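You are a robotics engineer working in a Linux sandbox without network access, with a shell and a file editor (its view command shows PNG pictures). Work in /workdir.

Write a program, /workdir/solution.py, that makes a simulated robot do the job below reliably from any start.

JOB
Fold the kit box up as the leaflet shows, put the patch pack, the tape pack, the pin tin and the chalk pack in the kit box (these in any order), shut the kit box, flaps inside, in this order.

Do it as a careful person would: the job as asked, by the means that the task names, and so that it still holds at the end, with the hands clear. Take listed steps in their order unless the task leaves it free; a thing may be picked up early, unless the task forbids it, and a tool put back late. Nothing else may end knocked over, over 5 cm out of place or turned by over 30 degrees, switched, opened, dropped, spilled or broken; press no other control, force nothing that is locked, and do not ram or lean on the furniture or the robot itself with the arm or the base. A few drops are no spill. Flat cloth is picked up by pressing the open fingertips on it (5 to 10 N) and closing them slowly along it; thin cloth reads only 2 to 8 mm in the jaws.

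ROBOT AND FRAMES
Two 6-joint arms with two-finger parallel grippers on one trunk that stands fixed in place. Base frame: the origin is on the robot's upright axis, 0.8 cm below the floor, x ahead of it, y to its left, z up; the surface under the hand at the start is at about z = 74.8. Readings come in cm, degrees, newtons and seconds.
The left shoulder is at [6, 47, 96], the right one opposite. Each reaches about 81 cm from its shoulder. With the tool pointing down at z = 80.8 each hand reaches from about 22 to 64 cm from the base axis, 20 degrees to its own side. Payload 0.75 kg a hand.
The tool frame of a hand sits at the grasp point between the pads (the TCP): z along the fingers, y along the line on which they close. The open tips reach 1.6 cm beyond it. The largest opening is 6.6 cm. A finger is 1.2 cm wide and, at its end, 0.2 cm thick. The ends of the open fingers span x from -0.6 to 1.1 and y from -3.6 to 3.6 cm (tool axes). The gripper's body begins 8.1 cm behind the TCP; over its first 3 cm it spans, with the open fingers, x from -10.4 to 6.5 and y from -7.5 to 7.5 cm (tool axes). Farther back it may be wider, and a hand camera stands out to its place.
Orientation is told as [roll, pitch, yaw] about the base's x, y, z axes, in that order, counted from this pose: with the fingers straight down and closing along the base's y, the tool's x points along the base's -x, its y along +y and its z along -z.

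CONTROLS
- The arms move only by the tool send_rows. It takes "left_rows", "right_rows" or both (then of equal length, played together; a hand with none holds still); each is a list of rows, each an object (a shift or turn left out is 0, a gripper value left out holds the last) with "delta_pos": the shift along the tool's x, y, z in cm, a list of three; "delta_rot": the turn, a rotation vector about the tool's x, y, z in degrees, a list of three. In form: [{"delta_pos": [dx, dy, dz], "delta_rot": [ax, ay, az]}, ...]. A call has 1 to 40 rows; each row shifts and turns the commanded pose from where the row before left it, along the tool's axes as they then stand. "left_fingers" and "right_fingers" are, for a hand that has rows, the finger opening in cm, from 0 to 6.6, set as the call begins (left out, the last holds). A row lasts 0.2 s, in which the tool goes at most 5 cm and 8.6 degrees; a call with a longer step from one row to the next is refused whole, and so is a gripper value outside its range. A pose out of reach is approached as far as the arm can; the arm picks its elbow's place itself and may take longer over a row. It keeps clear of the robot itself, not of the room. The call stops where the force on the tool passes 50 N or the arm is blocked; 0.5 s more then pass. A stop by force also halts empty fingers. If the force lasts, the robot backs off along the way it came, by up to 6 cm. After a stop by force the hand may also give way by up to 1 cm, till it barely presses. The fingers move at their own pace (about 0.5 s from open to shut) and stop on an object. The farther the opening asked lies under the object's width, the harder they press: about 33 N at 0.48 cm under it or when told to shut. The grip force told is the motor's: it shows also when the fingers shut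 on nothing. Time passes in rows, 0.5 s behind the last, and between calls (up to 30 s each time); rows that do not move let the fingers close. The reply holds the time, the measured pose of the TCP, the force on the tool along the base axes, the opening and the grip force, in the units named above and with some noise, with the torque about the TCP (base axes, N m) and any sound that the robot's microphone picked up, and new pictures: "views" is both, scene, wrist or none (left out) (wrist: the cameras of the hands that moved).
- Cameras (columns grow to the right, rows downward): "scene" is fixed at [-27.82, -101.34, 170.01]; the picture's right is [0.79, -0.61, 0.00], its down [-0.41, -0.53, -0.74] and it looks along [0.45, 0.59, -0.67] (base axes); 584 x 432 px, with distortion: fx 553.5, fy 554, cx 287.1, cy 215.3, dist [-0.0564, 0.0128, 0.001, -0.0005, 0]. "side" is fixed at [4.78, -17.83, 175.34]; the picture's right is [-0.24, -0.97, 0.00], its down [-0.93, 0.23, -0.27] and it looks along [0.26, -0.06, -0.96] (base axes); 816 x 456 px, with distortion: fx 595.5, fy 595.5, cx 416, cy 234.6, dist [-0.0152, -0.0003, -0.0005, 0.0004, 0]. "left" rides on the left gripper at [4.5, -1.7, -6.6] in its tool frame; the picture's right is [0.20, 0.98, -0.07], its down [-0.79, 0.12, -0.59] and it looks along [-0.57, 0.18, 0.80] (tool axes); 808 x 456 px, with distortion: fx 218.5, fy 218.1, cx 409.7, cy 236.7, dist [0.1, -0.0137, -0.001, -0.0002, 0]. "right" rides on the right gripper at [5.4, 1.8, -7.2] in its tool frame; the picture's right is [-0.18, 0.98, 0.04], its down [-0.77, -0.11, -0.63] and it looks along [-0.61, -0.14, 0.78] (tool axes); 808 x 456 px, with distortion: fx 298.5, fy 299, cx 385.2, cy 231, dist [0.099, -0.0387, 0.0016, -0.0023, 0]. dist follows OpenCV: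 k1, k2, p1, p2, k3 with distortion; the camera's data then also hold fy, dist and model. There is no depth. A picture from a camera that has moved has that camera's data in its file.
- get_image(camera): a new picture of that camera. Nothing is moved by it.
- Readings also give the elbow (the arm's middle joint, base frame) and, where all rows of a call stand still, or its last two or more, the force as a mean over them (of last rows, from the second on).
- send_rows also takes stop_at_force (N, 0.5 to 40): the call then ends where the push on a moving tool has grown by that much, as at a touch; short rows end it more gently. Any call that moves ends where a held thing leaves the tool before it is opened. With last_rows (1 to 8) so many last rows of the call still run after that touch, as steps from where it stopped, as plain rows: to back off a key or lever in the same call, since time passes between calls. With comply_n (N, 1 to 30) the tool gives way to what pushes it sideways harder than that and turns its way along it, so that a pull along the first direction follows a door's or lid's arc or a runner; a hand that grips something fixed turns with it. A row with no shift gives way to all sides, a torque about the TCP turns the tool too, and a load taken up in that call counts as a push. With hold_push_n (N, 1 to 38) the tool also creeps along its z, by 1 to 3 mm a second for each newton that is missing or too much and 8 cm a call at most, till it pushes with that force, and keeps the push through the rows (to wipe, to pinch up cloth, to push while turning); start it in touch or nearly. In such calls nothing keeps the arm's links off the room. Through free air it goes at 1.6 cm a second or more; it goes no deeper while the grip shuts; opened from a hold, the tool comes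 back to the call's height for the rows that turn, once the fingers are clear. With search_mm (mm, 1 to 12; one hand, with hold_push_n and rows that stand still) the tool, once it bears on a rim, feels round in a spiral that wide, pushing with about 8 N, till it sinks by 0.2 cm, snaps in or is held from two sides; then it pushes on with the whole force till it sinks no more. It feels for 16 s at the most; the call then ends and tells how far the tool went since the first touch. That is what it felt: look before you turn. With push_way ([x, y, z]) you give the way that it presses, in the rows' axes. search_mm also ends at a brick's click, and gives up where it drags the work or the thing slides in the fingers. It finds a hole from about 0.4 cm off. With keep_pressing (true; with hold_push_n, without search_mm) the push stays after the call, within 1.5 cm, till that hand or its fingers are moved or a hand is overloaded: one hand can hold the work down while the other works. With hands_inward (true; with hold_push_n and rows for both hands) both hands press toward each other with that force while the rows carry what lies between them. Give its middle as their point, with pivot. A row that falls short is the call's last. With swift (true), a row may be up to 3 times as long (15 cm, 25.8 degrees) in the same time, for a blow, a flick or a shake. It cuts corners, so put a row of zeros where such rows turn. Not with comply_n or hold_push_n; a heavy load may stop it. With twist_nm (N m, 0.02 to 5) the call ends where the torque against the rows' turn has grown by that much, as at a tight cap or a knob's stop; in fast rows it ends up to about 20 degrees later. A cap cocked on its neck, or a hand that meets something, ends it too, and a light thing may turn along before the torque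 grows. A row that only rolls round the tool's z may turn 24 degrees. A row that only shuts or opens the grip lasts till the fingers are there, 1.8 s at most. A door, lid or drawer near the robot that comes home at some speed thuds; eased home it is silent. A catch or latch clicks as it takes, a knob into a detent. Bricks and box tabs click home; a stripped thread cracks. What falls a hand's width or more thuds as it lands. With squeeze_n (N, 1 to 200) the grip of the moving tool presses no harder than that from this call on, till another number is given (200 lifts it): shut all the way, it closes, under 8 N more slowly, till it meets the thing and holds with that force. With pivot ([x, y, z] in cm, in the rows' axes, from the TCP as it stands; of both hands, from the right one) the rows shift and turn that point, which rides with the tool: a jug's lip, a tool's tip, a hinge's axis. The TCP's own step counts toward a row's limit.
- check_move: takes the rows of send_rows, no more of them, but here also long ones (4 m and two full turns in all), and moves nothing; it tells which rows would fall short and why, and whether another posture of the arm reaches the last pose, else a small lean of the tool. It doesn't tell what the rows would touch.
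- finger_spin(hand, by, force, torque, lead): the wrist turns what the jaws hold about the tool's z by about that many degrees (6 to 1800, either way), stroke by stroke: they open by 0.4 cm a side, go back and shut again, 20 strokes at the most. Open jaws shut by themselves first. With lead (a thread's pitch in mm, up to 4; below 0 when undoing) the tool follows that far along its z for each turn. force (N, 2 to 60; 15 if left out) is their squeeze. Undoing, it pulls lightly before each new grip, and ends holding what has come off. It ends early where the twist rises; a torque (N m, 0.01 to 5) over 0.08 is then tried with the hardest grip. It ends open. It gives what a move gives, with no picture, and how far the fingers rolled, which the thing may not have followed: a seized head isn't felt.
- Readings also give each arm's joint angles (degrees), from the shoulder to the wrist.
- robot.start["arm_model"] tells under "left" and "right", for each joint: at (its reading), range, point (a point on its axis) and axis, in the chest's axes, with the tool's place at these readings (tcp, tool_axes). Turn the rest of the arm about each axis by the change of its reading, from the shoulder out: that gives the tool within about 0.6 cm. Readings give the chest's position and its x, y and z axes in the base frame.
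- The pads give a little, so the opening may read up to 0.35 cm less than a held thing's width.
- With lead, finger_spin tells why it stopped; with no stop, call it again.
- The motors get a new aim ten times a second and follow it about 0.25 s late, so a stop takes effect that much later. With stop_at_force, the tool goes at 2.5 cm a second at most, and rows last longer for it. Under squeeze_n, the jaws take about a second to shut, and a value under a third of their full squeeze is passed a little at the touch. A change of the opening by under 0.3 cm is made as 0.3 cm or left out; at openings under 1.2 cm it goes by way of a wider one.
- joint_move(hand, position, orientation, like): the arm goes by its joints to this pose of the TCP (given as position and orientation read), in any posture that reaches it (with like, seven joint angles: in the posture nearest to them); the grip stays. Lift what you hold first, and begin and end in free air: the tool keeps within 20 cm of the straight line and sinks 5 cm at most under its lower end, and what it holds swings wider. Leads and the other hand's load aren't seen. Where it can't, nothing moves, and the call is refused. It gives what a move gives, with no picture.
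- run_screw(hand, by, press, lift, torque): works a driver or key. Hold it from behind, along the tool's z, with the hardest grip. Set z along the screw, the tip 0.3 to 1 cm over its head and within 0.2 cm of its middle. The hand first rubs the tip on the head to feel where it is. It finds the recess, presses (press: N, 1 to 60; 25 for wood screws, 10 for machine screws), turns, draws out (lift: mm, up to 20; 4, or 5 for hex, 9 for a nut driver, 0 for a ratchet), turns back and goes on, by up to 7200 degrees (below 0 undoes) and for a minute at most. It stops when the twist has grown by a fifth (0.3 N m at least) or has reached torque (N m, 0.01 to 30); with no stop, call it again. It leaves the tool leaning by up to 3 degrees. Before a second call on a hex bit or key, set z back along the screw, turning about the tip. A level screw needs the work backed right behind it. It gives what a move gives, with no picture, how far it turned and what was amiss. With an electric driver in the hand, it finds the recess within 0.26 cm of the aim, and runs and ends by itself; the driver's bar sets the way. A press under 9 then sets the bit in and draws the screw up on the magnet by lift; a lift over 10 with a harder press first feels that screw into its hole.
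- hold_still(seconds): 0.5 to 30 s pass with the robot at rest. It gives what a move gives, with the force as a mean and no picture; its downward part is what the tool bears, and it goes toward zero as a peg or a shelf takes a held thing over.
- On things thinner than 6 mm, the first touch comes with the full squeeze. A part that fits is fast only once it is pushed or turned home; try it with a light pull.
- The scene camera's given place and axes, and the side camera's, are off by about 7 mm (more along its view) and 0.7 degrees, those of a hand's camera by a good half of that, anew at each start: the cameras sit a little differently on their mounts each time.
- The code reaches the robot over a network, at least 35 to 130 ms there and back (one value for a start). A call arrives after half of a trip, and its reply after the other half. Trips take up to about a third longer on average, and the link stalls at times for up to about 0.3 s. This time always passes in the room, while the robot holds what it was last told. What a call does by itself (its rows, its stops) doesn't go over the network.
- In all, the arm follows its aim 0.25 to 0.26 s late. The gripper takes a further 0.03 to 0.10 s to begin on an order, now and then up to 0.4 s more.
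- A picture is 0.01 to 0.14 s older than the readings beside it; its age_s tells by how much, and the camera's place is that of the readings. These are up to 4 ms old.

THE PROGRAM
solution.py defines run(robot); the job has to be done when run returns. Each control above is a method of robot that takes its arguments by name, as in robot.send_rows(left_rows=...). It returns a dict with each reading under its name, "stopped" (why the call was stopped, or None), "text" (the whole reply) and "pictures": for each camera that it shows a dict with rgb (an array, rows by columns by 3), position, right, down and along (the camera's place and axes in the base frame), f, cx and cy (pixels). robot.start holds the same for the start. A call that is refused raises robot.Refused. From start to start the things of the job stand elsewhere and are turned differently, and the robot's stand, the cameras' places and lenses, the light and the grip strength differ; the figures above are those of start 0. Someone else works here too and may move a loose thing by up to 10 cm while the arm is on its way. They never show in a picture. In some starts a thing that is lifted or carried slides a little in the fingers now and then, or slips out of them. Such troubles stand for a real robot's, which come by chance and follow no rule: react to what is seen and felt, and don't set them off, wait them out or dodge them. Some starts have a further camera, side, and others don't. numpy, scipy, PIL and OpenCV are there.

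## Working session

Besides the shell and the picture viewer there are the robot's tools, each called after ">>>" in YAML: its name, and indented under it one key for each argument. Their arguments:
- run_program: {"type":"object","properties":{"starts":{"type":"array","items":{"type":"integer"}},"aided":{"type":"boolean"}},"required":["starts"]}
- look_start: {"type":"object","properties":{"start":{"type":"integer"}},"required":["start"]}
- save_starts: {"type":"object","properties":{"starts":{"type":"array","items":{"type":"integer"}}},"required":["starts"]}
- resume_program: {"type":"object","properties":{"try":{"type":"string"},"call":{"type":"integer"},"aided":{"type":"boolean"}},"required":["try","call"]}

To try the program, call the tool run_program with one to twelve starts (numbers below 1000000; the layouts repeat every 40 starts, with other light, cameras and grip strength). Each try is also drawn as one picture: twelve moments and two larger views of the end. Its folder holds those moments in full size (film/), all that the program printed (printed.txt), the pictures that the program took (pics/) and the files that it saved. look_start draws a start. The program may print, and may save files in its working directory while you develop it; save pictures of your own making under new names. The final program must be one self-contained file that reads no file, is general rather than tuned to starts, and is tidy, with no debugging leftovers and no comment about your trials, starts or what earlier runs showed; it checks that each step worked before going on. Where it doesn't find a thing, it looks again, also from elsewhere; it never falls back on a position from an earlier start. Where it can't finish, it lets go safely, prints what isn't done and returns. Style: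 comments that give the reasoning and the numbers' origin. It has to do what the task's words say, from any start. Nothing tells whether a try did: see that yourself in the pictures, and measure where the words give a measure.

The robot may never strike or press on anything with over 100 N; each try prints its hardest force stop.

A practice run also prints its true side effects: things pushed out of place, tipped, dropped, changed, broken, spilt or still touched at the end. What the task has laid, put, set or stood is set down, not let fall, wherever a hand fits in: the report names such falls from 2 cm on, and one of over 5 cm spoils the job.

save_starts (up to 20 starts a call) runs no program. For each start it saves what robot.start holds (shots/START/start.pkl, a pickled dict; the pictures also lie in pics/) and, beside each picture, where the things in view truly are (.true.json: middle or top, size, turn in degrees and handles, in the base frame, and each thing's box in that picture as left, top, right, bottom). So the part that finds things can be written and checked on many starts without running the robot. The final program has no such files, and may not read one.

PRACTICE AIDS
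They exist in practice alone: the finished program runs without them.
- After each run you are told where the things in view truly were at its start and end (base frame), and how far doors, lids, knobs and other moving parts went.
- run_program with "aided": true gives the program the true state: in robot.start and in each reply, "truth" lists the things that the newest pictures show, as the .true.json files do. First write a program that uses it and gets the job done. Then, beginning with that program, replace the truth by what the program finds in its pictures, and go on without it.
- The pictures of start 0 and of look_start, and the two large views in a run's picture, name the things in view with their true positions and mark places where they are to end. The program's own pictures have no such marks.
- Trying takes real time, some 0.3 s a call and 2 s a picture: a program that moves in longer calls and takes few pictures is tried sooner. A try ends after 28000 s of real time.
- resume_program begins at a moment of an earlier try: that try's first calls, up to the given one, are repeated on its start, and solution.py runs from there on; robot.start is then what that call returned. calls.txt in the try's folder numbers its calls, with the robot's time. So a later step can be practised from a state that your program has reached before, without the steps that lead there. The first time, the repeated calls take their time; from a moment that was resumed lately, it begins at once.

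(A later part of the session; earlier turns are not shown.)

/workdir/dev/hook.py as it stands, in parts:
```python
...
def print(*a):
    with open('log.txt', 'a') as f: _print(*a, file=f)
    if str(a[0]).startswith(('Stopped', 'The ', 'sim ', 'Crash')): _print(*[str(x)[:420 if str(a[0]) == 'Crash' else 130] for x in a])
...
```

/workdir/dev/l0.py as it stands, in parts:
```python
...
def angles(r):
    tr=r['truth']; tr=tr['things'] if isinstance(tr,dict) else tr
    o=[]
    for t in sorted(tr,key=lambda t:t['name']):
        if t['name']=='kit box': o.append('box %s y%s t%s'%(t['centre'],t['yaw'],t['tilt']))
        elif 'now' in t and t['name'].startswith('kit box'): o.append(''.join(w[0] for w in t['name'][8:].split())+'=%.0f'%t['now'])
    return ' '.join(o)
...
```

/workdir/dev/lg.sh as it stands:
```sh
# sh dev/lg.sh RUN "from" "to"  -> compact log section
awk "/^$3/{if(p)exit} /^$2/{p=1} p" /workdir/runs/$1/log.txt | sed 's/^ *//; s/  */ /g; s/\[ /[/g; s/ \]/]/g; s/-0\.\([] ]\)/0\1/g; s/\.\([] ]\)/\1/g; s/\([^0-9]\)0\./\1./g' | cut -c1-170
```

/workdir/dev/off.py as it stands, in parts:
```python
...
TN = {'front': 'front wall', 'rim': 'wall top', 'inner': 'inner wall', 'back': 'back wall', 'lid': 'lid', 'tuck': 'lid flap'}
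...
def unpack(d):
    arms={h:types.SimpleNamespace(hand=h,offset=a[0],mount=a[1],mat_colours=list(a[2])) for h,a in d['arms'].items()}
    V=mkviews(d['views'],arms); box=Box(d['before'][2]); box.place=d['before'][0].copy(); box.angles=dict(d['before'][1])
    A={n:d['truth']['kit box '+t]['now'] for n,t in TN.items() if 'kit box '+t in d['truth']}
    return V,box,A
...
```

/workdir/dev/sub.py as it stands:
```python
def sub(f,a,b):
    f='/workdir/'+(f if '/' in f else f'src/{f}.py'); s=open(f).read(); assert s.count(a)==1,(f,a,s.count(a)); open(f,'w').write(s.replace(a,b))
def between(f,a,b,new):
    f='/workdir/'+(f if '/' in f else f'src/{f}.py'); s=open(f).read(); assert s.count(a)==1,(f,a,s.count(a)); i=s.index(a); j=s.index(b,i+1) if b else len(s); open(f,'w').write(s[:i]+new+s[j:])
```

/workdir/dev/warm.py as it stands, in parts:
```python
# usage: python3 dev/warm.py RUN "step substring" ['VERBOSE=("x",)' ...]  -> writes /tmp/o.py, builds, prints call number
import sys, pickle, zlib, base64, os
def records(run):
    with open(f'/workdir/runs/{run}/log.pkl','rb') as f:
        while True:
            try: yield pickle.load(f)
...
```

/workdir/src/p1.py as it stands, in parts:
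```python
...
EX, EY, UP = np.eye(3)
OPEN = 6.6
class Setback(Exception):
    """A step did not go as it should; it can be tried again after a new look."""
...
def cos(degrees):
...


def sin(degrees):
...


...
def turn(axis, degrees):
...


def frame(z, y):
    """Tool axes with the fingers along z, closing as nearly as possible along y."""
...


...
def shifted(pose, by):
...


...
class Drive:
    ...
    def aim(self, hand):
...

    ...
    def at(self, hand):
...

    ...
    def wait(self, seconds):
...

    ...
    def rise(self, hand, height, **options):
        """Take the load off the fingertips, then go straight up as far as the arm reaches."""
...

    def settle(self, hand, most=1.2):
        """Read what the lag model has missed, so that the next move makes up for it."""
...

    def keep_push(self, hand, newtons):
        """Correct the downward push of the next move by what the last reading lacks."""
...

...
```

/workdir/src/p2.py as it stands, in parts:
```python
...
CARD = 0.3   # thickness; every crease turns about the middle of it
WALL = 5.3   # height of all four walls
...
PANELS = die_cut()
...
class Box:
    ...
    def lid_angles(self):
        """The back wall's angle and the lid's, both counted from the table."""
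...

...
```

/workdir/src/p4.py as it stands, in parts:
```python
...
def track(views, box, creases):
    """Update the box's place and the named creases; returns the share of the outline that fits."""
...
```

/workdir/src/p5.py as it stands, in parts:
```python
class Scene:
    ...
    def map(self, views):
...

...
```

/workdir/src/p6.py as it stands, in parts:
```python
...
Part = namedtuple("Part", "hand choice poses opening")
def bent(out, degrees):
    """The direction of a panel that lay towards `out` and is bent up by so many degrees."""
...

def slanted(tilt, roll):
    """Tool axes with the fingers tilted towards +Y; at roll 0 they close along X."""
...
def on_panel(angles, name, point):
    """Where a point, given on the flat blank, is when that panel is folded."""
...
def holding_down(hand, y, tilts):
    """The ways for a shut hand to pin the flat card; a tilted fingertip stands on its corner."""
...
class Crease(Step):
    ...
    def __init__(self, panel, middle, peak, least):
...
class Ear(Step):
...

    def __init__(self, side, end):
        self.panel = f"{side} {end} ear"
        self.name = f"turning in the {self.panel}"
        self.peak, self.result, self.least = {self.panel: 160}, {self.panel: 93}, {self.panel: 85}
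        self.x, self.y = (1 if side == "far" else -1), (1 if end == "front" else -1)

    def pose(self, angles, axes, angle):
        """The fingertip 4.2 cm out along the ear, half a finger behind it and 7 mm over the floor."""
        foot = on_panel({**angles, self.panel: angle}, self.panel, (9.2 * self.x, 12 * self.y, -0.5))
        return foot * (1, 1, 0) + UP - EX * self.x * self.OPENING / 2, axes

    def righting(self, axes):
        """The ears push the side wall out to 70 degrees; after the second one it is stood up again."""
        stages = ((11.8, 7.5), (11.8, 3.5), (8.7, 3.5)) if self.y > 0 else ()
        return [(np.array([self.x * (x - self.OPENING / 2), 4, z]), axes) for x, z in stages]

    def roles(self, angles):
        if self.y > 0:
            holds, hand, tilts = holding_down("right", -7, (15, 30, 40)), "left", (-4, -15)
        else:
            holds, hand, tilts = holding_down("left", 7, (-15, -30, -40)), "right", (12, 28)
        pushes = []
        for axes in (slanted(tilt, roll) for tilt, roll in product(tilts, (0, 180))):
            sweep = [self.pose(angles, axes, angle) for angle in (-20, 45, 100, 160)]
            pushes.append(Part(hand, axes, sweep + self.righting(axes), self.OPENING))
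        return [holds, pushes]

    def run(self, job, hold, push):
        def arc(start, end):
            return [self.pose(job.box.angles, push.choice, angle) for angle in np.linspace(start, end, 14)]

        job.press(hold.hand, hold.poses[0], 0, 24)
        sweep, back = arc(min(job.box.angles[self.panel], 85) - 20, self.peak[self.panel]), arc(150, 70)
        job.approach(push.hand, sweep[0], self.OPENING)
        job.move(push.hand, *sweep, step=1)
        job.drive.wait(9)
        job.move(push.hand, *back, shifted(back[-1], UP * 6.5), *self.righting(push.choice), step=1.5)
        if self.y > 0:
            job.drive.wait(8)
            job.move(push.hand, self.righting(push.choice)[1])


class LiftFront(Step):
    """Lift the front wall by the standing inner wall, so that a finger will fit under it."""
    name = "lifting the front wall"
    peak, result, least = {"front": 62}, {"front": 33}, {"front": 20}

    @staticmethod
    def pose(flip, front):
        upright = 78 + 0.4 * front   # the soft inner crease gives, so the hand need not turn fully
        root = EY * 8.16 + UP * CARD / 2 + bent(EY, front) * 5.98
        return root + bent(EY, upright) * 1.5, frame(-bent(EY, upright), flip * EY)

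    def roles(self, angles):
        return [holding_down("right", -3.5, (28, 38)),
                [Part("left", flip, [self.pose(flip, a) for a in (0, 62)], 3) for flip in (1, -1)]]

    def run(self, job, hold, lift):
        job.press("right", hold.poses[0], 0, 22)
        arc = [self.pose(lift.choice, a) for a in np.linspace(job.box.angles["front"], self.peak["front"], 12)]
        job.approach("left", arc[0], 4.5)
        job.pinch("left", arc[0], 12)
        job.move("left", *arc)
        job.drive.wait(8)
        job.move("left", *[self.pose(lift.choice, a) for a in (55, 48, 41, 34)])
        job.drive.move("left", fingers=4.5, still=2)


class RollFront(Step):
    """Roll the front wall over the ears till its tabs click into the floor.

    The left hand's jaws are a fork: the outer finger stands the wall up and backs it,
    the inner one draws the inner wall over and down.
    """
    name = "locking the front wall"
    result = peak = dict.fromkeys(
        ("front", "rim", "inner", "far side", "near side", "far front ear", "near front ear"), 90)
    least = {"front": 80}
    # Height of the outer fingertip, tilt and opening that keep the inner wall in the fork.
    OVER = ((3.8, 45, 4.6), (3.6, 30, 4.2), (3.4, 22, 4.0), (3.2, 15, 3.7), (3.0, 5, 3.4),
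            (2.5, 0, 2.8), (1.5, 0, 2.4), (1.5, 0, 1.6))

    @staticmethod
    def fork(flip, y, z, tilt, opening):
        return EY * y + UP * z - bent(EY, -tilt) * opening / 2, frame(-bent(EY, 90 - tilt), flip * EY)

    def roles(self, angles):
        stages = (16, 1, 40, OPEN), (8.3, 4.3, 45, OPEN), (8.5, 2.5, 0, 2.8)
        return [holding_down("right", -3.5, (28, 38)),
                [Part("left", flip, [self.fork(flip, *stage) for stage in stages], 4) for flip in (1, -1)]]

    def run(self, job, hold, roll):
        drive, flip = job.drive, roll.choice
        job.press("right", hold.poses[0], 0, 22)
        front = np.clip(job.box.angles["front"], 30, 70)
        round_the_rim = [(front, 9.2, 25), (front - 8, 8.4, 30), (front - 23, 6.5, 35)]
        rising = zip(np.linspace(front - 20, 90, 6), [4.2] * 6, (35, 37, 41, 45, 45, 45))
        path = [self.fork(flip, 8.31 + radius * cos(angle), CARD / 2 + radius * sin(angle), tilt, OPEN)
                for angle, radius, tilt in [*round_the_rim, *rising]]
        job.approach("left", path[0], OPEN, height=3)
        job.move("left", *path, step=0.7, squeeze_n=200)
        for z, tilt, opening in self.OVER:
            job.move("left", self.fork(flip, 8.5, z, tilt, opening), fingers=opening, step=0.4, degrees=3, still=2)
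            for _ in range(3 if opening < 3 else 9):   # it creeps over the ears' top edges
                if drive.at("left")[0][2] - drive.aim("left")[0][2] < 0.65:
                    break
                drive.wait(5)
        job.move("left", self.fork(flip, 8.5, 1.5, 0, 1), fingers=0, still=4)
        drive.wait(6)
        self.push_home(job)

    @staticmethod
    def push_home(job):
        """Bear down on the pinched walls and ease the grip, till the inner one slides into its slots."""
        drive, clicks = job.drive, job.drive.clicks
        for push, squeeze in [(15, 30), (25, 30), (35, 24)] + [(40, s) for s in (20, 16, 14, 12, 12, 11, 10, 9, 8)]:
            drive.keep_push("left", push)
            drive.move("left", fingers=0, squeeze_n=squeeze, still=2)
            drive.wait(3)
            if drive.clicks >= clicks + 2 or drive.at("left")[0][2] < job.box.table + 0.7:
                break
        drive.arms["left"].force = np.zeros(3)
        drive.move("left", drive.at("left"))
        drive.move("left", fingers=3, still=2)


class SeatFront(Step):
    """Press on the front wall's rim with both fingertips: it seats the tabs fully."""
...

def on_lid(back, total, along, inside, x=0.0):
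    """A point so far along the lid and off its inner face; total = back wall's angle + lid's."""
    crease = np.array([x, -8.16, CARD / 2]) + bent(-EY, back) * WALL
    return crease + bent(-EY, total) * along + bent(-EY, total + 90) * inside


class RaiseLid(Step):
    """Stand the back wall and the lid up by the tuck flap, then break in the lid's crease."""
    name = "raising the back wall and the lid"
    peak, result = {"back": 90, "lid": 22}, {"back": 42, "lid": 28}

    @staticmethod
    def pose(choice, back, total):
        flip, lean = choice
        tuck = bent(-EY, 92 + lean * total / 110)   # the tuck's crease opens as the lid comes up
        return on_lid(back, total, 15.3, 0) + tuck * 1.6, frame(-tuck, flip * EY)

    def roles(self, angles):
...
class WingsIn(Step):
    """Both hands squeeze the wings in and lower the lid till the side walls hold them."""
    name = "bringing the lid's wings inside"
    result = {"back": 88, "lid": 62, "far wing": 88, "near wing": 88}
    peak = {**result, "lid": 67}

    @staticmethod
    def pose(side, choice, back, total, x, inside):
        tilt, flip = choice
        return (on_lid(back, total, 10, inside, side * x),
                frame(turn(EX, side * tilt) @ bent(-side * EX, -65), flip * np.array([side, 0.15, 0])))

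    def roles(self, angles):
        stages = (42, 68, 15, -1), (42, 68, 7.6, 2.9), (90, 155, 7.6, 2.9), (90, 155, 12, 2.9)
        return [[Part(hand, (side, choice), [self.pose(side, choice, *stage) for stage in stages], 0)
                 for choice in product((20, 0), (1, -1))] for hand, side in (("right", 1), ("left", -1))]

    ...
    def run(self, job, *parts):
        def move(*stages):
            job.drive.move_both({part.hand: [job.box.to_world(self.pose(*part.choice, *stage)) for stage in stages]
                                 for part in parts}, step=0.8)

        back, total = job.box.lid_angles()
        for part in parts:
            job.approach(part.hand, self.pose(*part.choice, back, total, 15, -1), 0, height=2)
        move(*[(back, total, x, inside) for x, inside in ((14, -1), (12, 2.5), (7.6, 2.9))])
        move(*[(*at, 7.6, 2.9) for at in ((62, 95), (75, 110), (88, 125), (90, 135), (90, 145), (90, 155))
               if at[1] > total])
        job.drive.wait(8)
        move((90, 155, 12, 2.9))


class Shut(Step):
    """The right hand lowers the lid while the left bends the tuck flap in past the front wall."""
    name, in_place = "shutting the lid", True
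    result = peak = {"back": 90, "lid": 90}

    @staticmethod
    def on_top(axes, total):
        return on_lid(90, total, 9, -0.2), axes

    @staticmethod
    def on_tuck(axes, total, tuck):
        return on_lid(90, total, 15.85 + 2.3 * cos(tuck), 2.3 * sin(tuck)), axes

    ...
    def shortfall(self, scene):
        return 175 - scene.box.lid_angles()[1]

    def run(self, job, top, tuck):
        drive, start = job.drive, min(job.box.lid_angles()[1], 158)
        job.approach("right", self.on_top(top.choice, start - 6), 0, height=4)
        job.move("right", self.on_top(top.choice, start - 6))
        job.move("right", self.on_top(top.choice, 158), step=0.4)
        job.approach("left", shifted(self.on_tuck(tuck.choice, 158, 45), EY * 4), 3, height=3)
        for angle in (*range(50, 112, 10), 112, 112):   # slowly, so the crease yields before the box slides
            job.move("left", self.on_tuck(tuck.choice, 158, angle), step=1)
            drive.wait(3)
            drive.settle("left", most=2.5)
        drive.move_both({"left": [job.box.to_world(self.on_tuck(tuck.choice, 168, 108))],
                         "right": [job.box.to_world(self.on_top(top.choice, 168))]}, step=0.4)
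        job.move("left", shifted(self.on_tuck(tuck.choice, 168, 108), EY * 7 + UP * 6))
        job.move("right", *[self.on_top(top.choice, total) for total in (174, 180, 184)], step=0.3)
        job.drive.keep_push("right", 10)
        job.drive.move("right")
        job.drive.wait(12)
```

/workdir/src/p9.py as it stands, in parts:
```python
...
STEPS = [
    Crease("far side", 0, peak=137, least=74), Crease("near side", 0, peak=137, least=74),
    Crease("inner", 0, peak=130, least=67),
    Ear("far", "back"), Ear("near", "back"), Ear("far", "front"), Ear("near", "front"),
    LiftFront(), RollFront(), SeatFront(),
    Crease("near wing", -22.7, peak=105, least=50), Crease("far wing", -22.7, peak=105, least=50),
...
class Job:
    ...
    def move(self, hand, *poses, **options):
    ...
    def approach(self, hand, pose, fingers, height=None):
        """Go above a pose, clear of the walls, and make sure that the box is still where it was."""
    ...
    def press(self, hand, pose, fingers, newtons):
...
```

```bash
cd /workdir && python3 - <<'EOF'
import sys; sys.path.insert(0,'dev')
from sub import *
between('p6','class RollFront(Step):','def on_lid','''class RollFront(Step):
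    """Roll the front wall over the ears, and press it down till its tabs click into the floor.

    The left hand's jaws are a fork: the outer finger stands the wall up and backs it,
    the inner one draws the inner wall over and down. The right hand pins the blank
    meanwhile, and then presses on the fold that the fork holds together.
    """
    name = "locking the front wall"
    result = peak = dict.fromkeys(
        ("front", "rim", "inner", "far side", "near side", "far front ear", "near front ear"), 90)
    least = {"front": 80}
    # Height of the outer fingertip, tilt and opening. The jaws narrow while they are still
    # high, so that the inner fingertip lands on the inner wall's face and not on its edge.
    OVER = ((5.2, 48, 4.2), (3.8, 45, 4.6), (3.6, 30, 4.2), (3.4, 22, 4.0), (3.2, 15, 3.7),
            (3.0, 5, 3.4), (2.5, 0, 2.8), (1.7, 0, 2.4), (1.7, 0, 1.6), (1.7, 0, 0.8))

    @staticmethod
    def fork(flip, y, z, tilt, opening):
        return np.array([2, y, z]) - bent(EY, -tilt) * opening / 2, frame(-bent(EY, 90 - tilt), flip * EY)

    def roles(self, angles):
        stages = (16, 1, 40, OPEN), (8.1, 5.2, 48, OPEN), (8.5, 2.5, 0, 2.8)
        on_fold = [(np.array([-6.3, 7.8, 6.1]), turn(EY, -lean) @ slanted(tilt, roll))
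                   for (tilt, lean), roll in product(((15, 25), (25, 15), (28, 28)), (0, 180))]
        return [[hold._replace(poses=hold.poses + [pose])
                 for pose, hold in product(on_fold, holding_down("right", -3.5, [33]))],
                [Part("left", flip, [self.fork(flip, *stage) for stage in stages], 4) for flip in (1, -1)]]

    def run(self, job, hold, roll):
        job.press("right", hold.poses[0], 0, 22)
        self.stand_up(job, roll.choice)
        self.roll_over(job, roll.choice)
        job.box.angles.update(self.result)
        job.drive.rise("right", 9)
        self.press_home(job, hold.poses[1])

    def stand_up(self, job, flip):
        front = np.clip(job.box.angles["front"], 30, 70)
        round_the_rim = [(front, 9.2, 25), (front - 8, 8.4, 30), (front - 23, 6.5, 35)]
        rising = np.linspace((front - 20, 4.2, 35), (92, 5, 48), 6)
        path = [self.fork(flip, 8.31 + radius * cos(angle), CARD / 2 + radius * sin(angle), tilt, OPEN)
                for angle, radius, tilt in [*round_the_rim, *rising]]
        job.approach("left", path[0], OPEN, height=3)
        job.move("left", *path, step=0.7, squeeze_n=200)
        job.drive.settle("left", most=2)
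        job.drive.move("left")
        job.drive.wait(5)

    def roll_over(self, job, flip):
        drive = job.drive
        for z, tilt, opening in self.OVER:
            job.move("left", self.fork(flip, 8.3, z, tilt, opening), fingers=opening, step=0.4, degrees=3, still=2)
            for _ in range(3 if opening < 3 else 9):   # it creeps over the ears' top edges
                if drive.at("left")[0][2] - drive.aim("left")[0][2] < 0.65:
                    break
                drive.wait(5)
            if drive.opening("left") > opening + 0.9:
                raise Setback("the inner wall stands crosswise in the jaws")

    @staticmethod
    def press_home(job, on_fold):
        """The fold is 7 mm wide; if no click is heard, try a little farther in and farther out."""
        drive, clicks = job.drive, job.drive.clicks
        for across in (0, -0.3, 0.3):
            job.press("right", shifted(on_fold, EY * across), 0, 15)
            for push in (22, 28, 33, 37, 40, 42, 42):   # the robot stops at 50 N
                drive.keep_push("right", push)
                drive.move("right", still=2)
                drive.wait(3)
            drive.rise("right", 3)
            if drive.clicks > clicks:
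                return


''')
sub('p9','LiftFront(), RollFront(), SeatFront(),','LiftFront(), RollFront(),')
EOF
for s in 48 70; do echo == $s; sh dev/lg.sh 050_start$s "turning in the far front" zzz | grep -v "^m r" | grep -v "^w.*/[0-9]* $" | cut -c1-110 | awk '/look/{n++} n<2' | tail -12; done; grep -h "force on the tool" -B3 runs/050_start48/log.txt runs/050_start57/log.txt | sed 's/  */ /g' | cut -c1-100
```

```text
== 48
turning in the far front ear
m l [8.2 11.7 8.6] e[-.2 .2 -.4] F[-4 3 1] w4.50/0 
the move was stopped in row 20 (left hand): the arm was blocked (hand on something outside); the commanded pos
m l [8.8 12.9 9.4] e[-.1 0 .4] F[0 -1 -4] w4.50/0 fs=39
[843] look .89 [37 -4 14] d[-1 .1 7.4] ffe=-1 | 
m l [8.3 11.5 8.9] e[.1 .1 -.1] F[-3 4 0] w4.50/0 
m l [5.4 4.2 .8] e[-.1 .1 -.2] F[-3 6 1] w4.50/0 
m l [6.5 4 3.6] e[0 0 .1] F[4 -7 -2] w4.50/0 
m l [9.7 4.2 3.4] e[.2 .2 -.1] F[-3 5 2] w4.50/0 
m l [9.8 4 8.9] e[.3 0 -.1] F[0 0 -3] w4.50/0 
== 70
m l [19.8 10.1 .9] e[.1 -.2 .4] F[-3 4 5] w4.06/6 
m l [19.9 10.2 .6] e[.1 -.1 .1] F[-2 3 2] w4.88/0 
m l [19.7 10.3 9.1] e[-.1 0 .1] F[0 -1 -2] w4.88/0 
m l [8.5 11.5 9] e[0 0 0] F[5 -4 -1] w4.49/0 
the move was stopped in row 21 (left hand): the arm was blocked (hand on something outside); the commanded pos
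m l [8.6 12.6 9.1] e[-.1 .2 .1] F[0 0 -3] w4.49/0 fs=36
[986] look .84 [36.7 -3.6 15.7] d[-1.2 .2 8.8] ffe=-1 | 
m l [7.9 11.4 8.9] e[-.2 0 -.1] F[0 0 3] w4.49/0 
m l [5.6 4.2 .9] e[-.1 .1 -.1] F[-2 5 1] w4.49/0 ri=0
m l [6.4 3.9 3.6] e[0 -.1 .1] F[4 -7 -3] w4.49/0 
m l [9.6 4.1 3.5] e[0 .1 0] F[-3 5 2] w4.49/0 
m l [9.6 4.2 9] e[.1 .2 0] F[0 -1 -3] w4.49/0 
 m r [10.8 -0.5 1.7] e[ 1.4 -0.5 -0.6] F[ 6 1 29] w5.35/8 
 w r [10.7 -0.5 1.7] e[ 1.4 -0.5 -0.6] F[ 4 -1 29] w5.35/8 
 m r [11.1 -0.5 1.9] e[ 1.2 -0.5 -0.8] F[ 7 -1 36] w6.23/0 fs=16
 the move was stopped in row 10 (right hand): the force on the tool passed its limit at 50 N (the re
```

```bash
cd /workdir && for s in 91 80; do echo == $s; sh dev/lg.sh 050_start$s "raising" packing | grep "=" | cut -c1-90 | tail -7; sh dev/lg.sh 050_start$s "bringing" zzz | grep -v "^w" | grep "=\|look\|^[a-z][a-z]" | sed 's/ w[.0-9]*\/[0-9]*//g' | cut -c1-150 | awk '/look/{n++} n<4' ; done
```

```text
== 91
m r [-.1 -9.7 22.1] e[-.1 0 -.1] F[-3 -7 -1] w.24/14 ba=77 li=11 tu=0
m r [-.2 -1.9 20.9] e[-.2 -.1 -.1] F[-3 -6 -2] w.22/14 ba=90 li=23 tu=-25
m r [-.2 -3.3 20.2] e[-.2 .3 .9] F[2 8 5] w.22/14 li=49 tu=-31
m r [-.1 -15.4 20.5] e[-.1 .2 .1] F[3 6 1] w.22/14 li=29 tu=11
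m r [-.1 -15.4 20.5] e[-.1 .2 .1] F[-1 0 0] w6.60/0 li=26
[1895] look .22 [34.3 3.2 -7] d[.2 0 0] ba=90 li=26 | 
[1911] look .47 [34.3 3.2 -6.7] d[-.1 -.5 2.8] ba=45 li=26 | ba=45
bringing the lid's wings inside
moving the box to [38.0, -4.0, -30.0]
m l [0 7.9 3.1] e[0 0 -.2] F[-8 3 1] ri=76 in=104
m l [0 7.9 3.1] e[0 0 -.2] F[-1 1 -1] ba=43
[2167] look .53 [38.1 -4 -30.5] d[.1 0 -.5] | 
m r [8.4 -13.2 14.1] e[.8 -.2 -.1] F[6 4 -2] l [-8.2 -13.6 14] e[-.6 -.6 -.1] F[-7 6 0] fw=94 nw=90
m r [8.7 1.8 7.1] e[1.1 -.3 0] F[-1 -5 2] l [-7.9 1.8 7.1] e[-.3 -.4 0] F[-2 -1 3] li=56 fbe=88 fw=91 ns=89
m r [12 1.8 6.9] e[0 -.3 -.1] F[-4 -7 1] l [-12 2.1 7.1] e[0 -.1 .1] F[4 -2 -3] fw=64 nw=63
[2212] look .66 [38.2 -2.9 -37] d[.1 1 -6.5] ba=44 li=29 fw=64 nw=63 | li=29
m r [8.4 -12.2 14.2] e[.8 -.2 0] F[6 4 -2] l [-8.1 -12.5 14.1] e[-.5 -.5 -.2] F[-6 4 1] fw=95 nw=90
m r [8.7 1.9 7.1] e[1.1 -.2 0] F[1 -5 2] l [-7.8 1.9 7] e[-.2 -.2 0] F[-3 -1 4] li=55 fw=92
m r [12 2 6.9] e[0 -.1 -.2] F[-3 -6 1] l [-12 2.1 7.1] e[0 0 .1] F[5 -1 -2] fw=64 nw=63
[2254] look .52 [38.8 -1.5 -43.1] d[.6 1.4 -6.1] ba=44 li=29 fw=64 nw=63 | li=29
moving the box to [38.0, -4.0, -30.0]
== 80
m r [-.1 -9.8 22.1] e[-.1 -.2 -.2] F[-4 -6 -3] w.22/14 ba=78 li=9 tu=1
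m r [-.1 -1.9 20.9] e[-.1 0 -.2] F[-4 -9 -2] w.22/14 ba=90 li=23 tu=-25
m r [-.1 -3.4 20.1] e[-.1 .2 .8] F[3 7 4] w.22/14 li=50 tu=-31
m r [-.1 -15.4 20.4] e[-.1 .2 0] F[2 5 1] w.22/14 li=29 tu=12
[1869] look .12 [33.9 2.3 -8.1] d[-.1 .4 .2] ba=90 li=27 | 
[1884] look .39 [33.6 2.1 -12.3] d[-3.6 -1.5 15.5] ba=46 li=27 | ba=46
bringing the lid's wings inside
moving the box to [34.0, -6.0, -30.0]
the box was moved
[2323] look .07 [35.5 -8.3 -19.2] d[1.9 -1.7 -4.7] ba=39 li=24 fw=63 nw=64 | 
[2330] look .63 [34.2 2.8 -17.7] d[-.1 -.2 .3] ba=39 li=24 fw=63 nw=64 | 
moving the box to [34.0, -6.0, -30.0]
the box was moved
[2345] look .06 [35.5 -8.3 -19.5] d[2.1 -1.7 -4.8] ba=39 li=24 fw=63 nw=64 | 
```

```bash
cd /workdir && python3 - <<'EOF'
import sys; sys.path.insert(0,'dev')
from sub import *
between('p6','''    def __init__(self, side, end):''','class LiftFront','''    def __init__(self, side, end):
        self.panel, self.wall = f"{side} {end} ear", f"{side} side"
        self.name = f"turning in the {self.panel}"
        self.peak, self.result = {self.panel: 160}, {self.wall: 83, self.panel: 93}
        self.least = {self.wall: 72, self.panel: 83}
        self.x, self.y = (1 if side == "far" else -1), (1 if end == "front" else -1)

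    def pose(self, axes, angle):
        """The fingertip 4.2 cm out along the ear, half a finger behind it and 7 mm over the floor."""
        angles = {**dict.fromkeys(PANELS, 0), self.wall: 80, self.panel: angle}
        foot = on_panel(angles, self.panel, (9.2 * self.x, 12 * self.y, -0.5))
        return foot * (1, 1, 0) + UP - EX * self.x * self.OPENING / 2, axes

    def righting(self, axes, leaning_at):
        """Come down outside the side wall's top edge, and push the wall upright."""
        outside = 9.7 + WALL * cos(leaning_at)
        return [(np.array([self.x * (x - self.OPENING / 2), 4 * self.y, z]), axes)
                for x, z in ((outside, 7.5), (outside, 3.5 * sin(leaning_at)), (8.7, 3.5))]

    def roles(self, angles):
        if self.y > 0:
            holds, hand, tilts = holding_down("right", -7, (15, 30, 40)), "left", (-4, -15)
        else:
            holds, hand, tilts = holding_down("left", 7, (-15, -30, -40)), "right", (12, 28)
        pushes = []
        for axes in (slanted(tilt, roll) for tilt, roll in product(tilts, (0, 180))):
            sweep = [self.pose(axes, angle) for angle in (-30, 45, 100, 160)]
            pushes.append(Part(hand, axes, sweep + self.righting(axes, 65), self.OPENING))
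        return [holds, pushes]

    def stand_wall_up(self, job, push, leaning_at):
        path = self.righting(push.choice, leaning_at)
        job.move(push.hand, *path, step=1.2)
        job.drive.wait(8)
        job.move(push.hand, *path[::-1])

    def run(self, job, hold, push):
        def arc(start, end):
            return [self.pose(push.choice, angle) for angle in np.linspace(start, end, 14)]

        job.press(hold.hand, hold.poses[0], 0, 24)
        sweep, back = arc(min(job.box.angles[self.panel], 85) - 30, self.peak[self.panel]), arc(150, 70)
        job.approach(push.hand, sweep[0], self.OPENING)
        if job.box.angles[self.wall] < 74:
            self.stand_wall_up(job, push, job.box.angles[self.wall] - 5)
        job.move(push.hand, shifted(sweep[0], UP * 6.5), *sweep, step=1)
        job.drive.wait(9)
        job.move(push.hand, *back, shifted(back[-1], UP * 6.5))
        self.stand_wall_up(job, push, 65)   # the ear has pushed it out that far


''')
between('p6','''        tilt, flip = choice
        return (on_lid(back''','''    def roles(self, angles):
        stages = (42, 68''','''        """The fingers touch the wing 12 cm up the lid, with a spot 1.3 cm above their tips."""
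        tilt, flip = choice
        axes = frame(turn(EX, side * tilt) @ bent(-side * EX, -65), flip * np.array([side, 0.15, 0]))
        return on_lid(back, total, 12, inside, side * x) + axes[:, 2] * 1.3, axes

''')
s=open('/workdir/src/p6.py').read()
s=s.replace('7.6, 2.9','7.3, 2.3').replace('(90, 155, 12, 2.9)','(90, 160, 12, 2.3)').replace('(90, 155, 7.3','(90, 160, 7.3').replace('(90, 145), (90, 155))','(90, 148), (90, 160))').replace('(12, 2.5), (7.3','(12, 2), (7.3')
open('/workdir/src/p6.py','w').write(s)
sub('p6','''        job.approach("left", shifted(self.on_tuck(tuck.choice, 158, 45), EY * 4), 3, height=3)
        for angle in (*range(50, 112, 10), 112, 112):   # slowly, so the crease yields before the box slides
''','''        angles = np.append(np.arange(job.box.angles["tuck"] - 15, 112, 10), [112, 112])
        job.approach("left", self.on_tuck(tuck.choice, 158, min(angles[0], 50)), 3, height=4)
        for angle in angles:   # slowly, so that the crease yields before the box slides
''')
sub('p6','return on_lid(90, total, 15.85 + 2.3 * cos(tuck), 2.3 * sin(tuck)), axes','return on_lid(90, total, 15.35 + 2.45 * cos(tuck - 12), 2.45 * sin(tuck - 12)), axes')
sub('p6','{"back": 42, "lid": 28}','{"back": 44, "lid": 27, "tuck": 12}')
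sub('p6','result = {"back": 88, "lid": 62, "far wing": 88, "near wing": 88}','result = {"back": 88, "lid": 66, "tuck": 30, "far wing": 88, "near wing": 88}')
sub('p6','    peak = {**result, "lid": 67}\n','    peak = result\n')
sub('p6','result = peak = {"back": 90, "lid": 90}','result = peak = {"back": 90, "lid": 90, "tuck": 103, "far wing": 88, "near wing": 88}')
sub('p6','        return 175 - scene.box.lid_angles()[1]','        return max(174 - scene.box.lid_angles()[1], 70 - scene.box.angles["tuck"])')
EOF
cat > dev/t6.py <<'EOF'
# tracker evaluation on logged looks: python3 dev/t6.py 'glob' [step substr]; both priors (success / unchanged)
exec(open('/workdir/dev/off.py').read())
from multiprocessing import Pool
cv2.setNumThreads(1)
BY={s.name:s for s in STEPS}
def one(run):
    out=[]; prev=None; last=None
    for k,d in records(run):
        if k=='state': prev=dict(d['box']['angles'])
        if k!='look' or len(d['views'])>2: continue
        V,box,A=unpack(d); old=prev or dict(box.angles); prev={**box.angles,**A}
        if not d['creases'] or d['step'] not in BY or not any(x in d['step'] for x in sys.argv[2:] or ['']): continue
        st=BY[d['step']]; C=list(st.result); box.angles.update(A); box.angles.update(st.result); p0=box.place.copy(); t0=time.time()
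        sh=track(V,box,C)
        fresh={n:d['truth']['kit box '+TN[n]]['t']>d['t']-6 for n in C if n in A}
        out.append((run[2:3]+'_'+run.split('start')[1],int(d['t']),d['step'],sh,{n:(box.angles[n],A[n],fresh[n]) for n in C if n in A},box.place-p0,time.time()-t0))
    return out
runs=sorted(os.path.basename(p) for g in sys.argv[1].split(',') for p in glob.glob('/workdir/runs/'+g))
R=sum(Pool(2).map(one,runs,1),[]); E={}
for r in R:
    for n,(a,b,f) in r[4].items():
        if f: E.setdefault((r[2].split()[0][:4],n.split()[-1]),[]).append((a-b,f'{r[0]}@{r[1]}:{a:.0f}/{b:.0f}'))
for k,v in E.items():
    e=np.array([x[0] for x in v]); print(*k,len(e),'med %.1f'%np.median(e),'p80 %.1f'%np.percentile(abs(e),80),'bad',sum(abs(e)>6),*[x[1] for x in v if abs(x[0])>6][:6])
print('share',np.percentile([r[3] for r in R],[0,5,20,50]),'time',np.percentile([r[6] for r in R],[50,100]),[(r[0],r[1],round(r[3],2)) for r in R if r[3]<.45][:8])
EOF
export OMP_NUM_THREADS=1 OPENBLAS_NUM_THREADS=1; time python3 dev/t6.py '046*,049*,050*' | sed 's/np.float64//g'
```

```text
fold side 73 med 1.8 p80 2.9 bad 8 0_105@292:89/42 0_113@303:96/37 0_113@450:100/28 0_43@363:95/50 0_70@518:77/44 0_80@488:84/33
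fold inner 25 med 1.2 p80 2.0 bad 2 6_66@628:90/46 0_113@665:75/39
turn side 62 med 1.7 p80 3.6 bad 11 9_66@798:83/70 0_105@839:82/70 0_105@886:78/70 0_113@895:80/69 0_43@943:76/68 0_48@766:87/69
turn ear 62 med 0.2 p80 19.7 bad 25 6_40@874:116/1 6_40@1009:11/2 6_51@944:12/2 6_51@987:11/2 9_66@847:81/93 9_66@935:116/94
lift front 7 med 0.8 p80 1.1 bad 0
lock front 24 med 1.5 p80 25.5 bad 14 0_105@1253:32/38 0_105@1344:76/52 0_105@1430:72/52 0_105@1518:72/52 0_105@1603:73/52 0_113@1538:81/53
lock rim 24 med 31.3 p80 64.9 bad 16 9_66@1169:7/78 0_105@1253:74/1 0_105@1344:95/34 0_105@1430:99/34 0_105@1518:99/34 0_105@1603:99/34
lock inner 24 med -4.3 p80 41.7 bad 19 9_66@1169:79/101 0_105@1253:4/76 0_105@1344:92/78 0_105@1430:87/78 0_105@1518:88/77 0_105@1603:88/77
lock side 48 med 1.2 p80 7.1 bad 11 0_105@1344:77/84 0_105@1344:91/82 0_105@1430:76/84 0_105@1430:91/82 0_105@1518:77/84 0_105@1518:91/82
lock ear 48 med -11.7 p80 35.5 bad 36 9_66@1169:83/90 9_66@1169:83/90 0_105@1253:32/88 0_105@1253:13/88 0_105@1344:73/89 0_105@1430:81/89
fold wing 9 med 0.1 p80 2.9 bad 0
fold tuck 9 med 1.7 p80 2.5 bad 0
rais back 1 med -3.0 p80 3.0 bad 0
rais lid 3 med 4.3 p80 6.1 bad 1 0_80@1869:35/28
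rais tuck 3 med -0.9 p80 25.4 bad 1 0_80@1869:54/12
brin back 12 med -15.6 p80 22.7 bad 11 9_66@1952:27/42 0_80@2323:31/40 0_80@2345:23/40 0_80@2366:23/40 0_80@2452:27/48 0_80@2522:67/48
brin lid 12 med 32.8 p80 38.6 bad 11 9_66@1952:45/22 0_80@2323:66/25 0_80@2345:60/25 0_80@2366:61/25 0_80@2452:60/40 0_80@2522:45/38
brin tuck 12 med 11.4 p80 30.7 bad 9 9_66@1952:31/52 0_80@2323:44/12 0_80@2345:42/12 0_80@2366:38/12 0_80@2452:2/14 0_80@2522:33/14
brin wing 24 med -12.1 p80 39.3 bad 19 9_66@1952:57/63 9_66@1996:71/88 9_66@1996:62/88 0_80@2323:16/64 0_80@2323:0/64 0_80@2345:8/64
shut back 2 med -0.0 p80 0.1 bad 0
shut lid 2 med 0.0 p80 0.0 bad 0
shut tuck 2 med 0.3 p80 0.6 bad 0
shut wing 4 med -8.1 p80 8.7 bad 4 9_66@2051:80/88 9_66@2051:79/88 9_66@2096:80/88 9_66@2096:79/88
share [0.04 0.38 0.61 0.78] time [0.8 1.8] [('0_113', 665, (0.41)), ('0_113', 1538, (0.3)), ('0_113', 1733, (0.42)), ('0_113', 1930, (0.36)), ('0_113', 2139, (0.38)), ('0_43', 1449, (0.43)), ('0_43', 1625, (0.43)), ('0_48', 766, (0.36))]
real	1m57.539s
user	3m26.213s
sys	0m18.560s
```

```bash
cd /workdir && wc -l src/*.py dev/*.py && ls
```

```text
   380 src/p1.py
   136 src/p2.py
    94 src/p3.py
   263 src/p4.py
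   130 src/p5.py
   395 src/p6.py
   137 src/p7.py
   192 src/p8.py
   217 src/p9.py
    23 dev/a3.py
    34 dev/a4.py
    28 dev/a5.py
    28 dev/a6.py
    28 dev/a7.py
    26 dev/a8.py
    11 dev/a9.py
     8 dev/cam0.py
    35 dev/dry.py
    19 dev/dry2.py
    30 dev/e1.py
    17 dev/e10.py
    23 dev/e11.py
    32 dev/e12.py
    43 dev/e13.py
    10 dev/e14.py
     7 dev/e15.py
    12 dev/e16.py
     6 dev/e17.py
     6 dev/e18.py
    24 dev/e19.py
    23 dev/e2.py
    10 dev/e20.py
    12 dev/e21.py
    13 dev/e22.py
    18 dev/e23.py
    10 dev/e24.py
    14 dev/e25.py
    27 dev/e26.py
    25 dev/e27.py
    18 dev/e28.py
    35 dev/e29.py
    24 dev/e3.py
    28 dev/e30.py
    23 dev/e31.py
    13 dev/e32.py
    15 dev/e4.py
    13 dev/e5.py
    20 dev/e6.py
    15 dev/e7.py
    16 dev/e8.py
    23 dev/e9.py
    98 dev/hook.py
    30 dev/kin0.py
   322 dev/l0.py
    61 dev/lib0.py
    33 dev/mock.py
    13 dev/mont.py
   198 dev/mot0.py
    58 dev/off.py
    19 dev/plot.py
    17 dev/s1.py
     4 dev/sub.py
     9 dev/t1.py
    17 dev/t2.py
    17 dev/t3.py
     8 dev/t4.py
     6 dev/t5.py
    25 dev/t6.py
    17 dev/top.py
    25 dev/vis0.py
    14 dev/warm.py
  3780 total
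__pycache__
dev
pics
runs
shots
solution.py
src
start0
```

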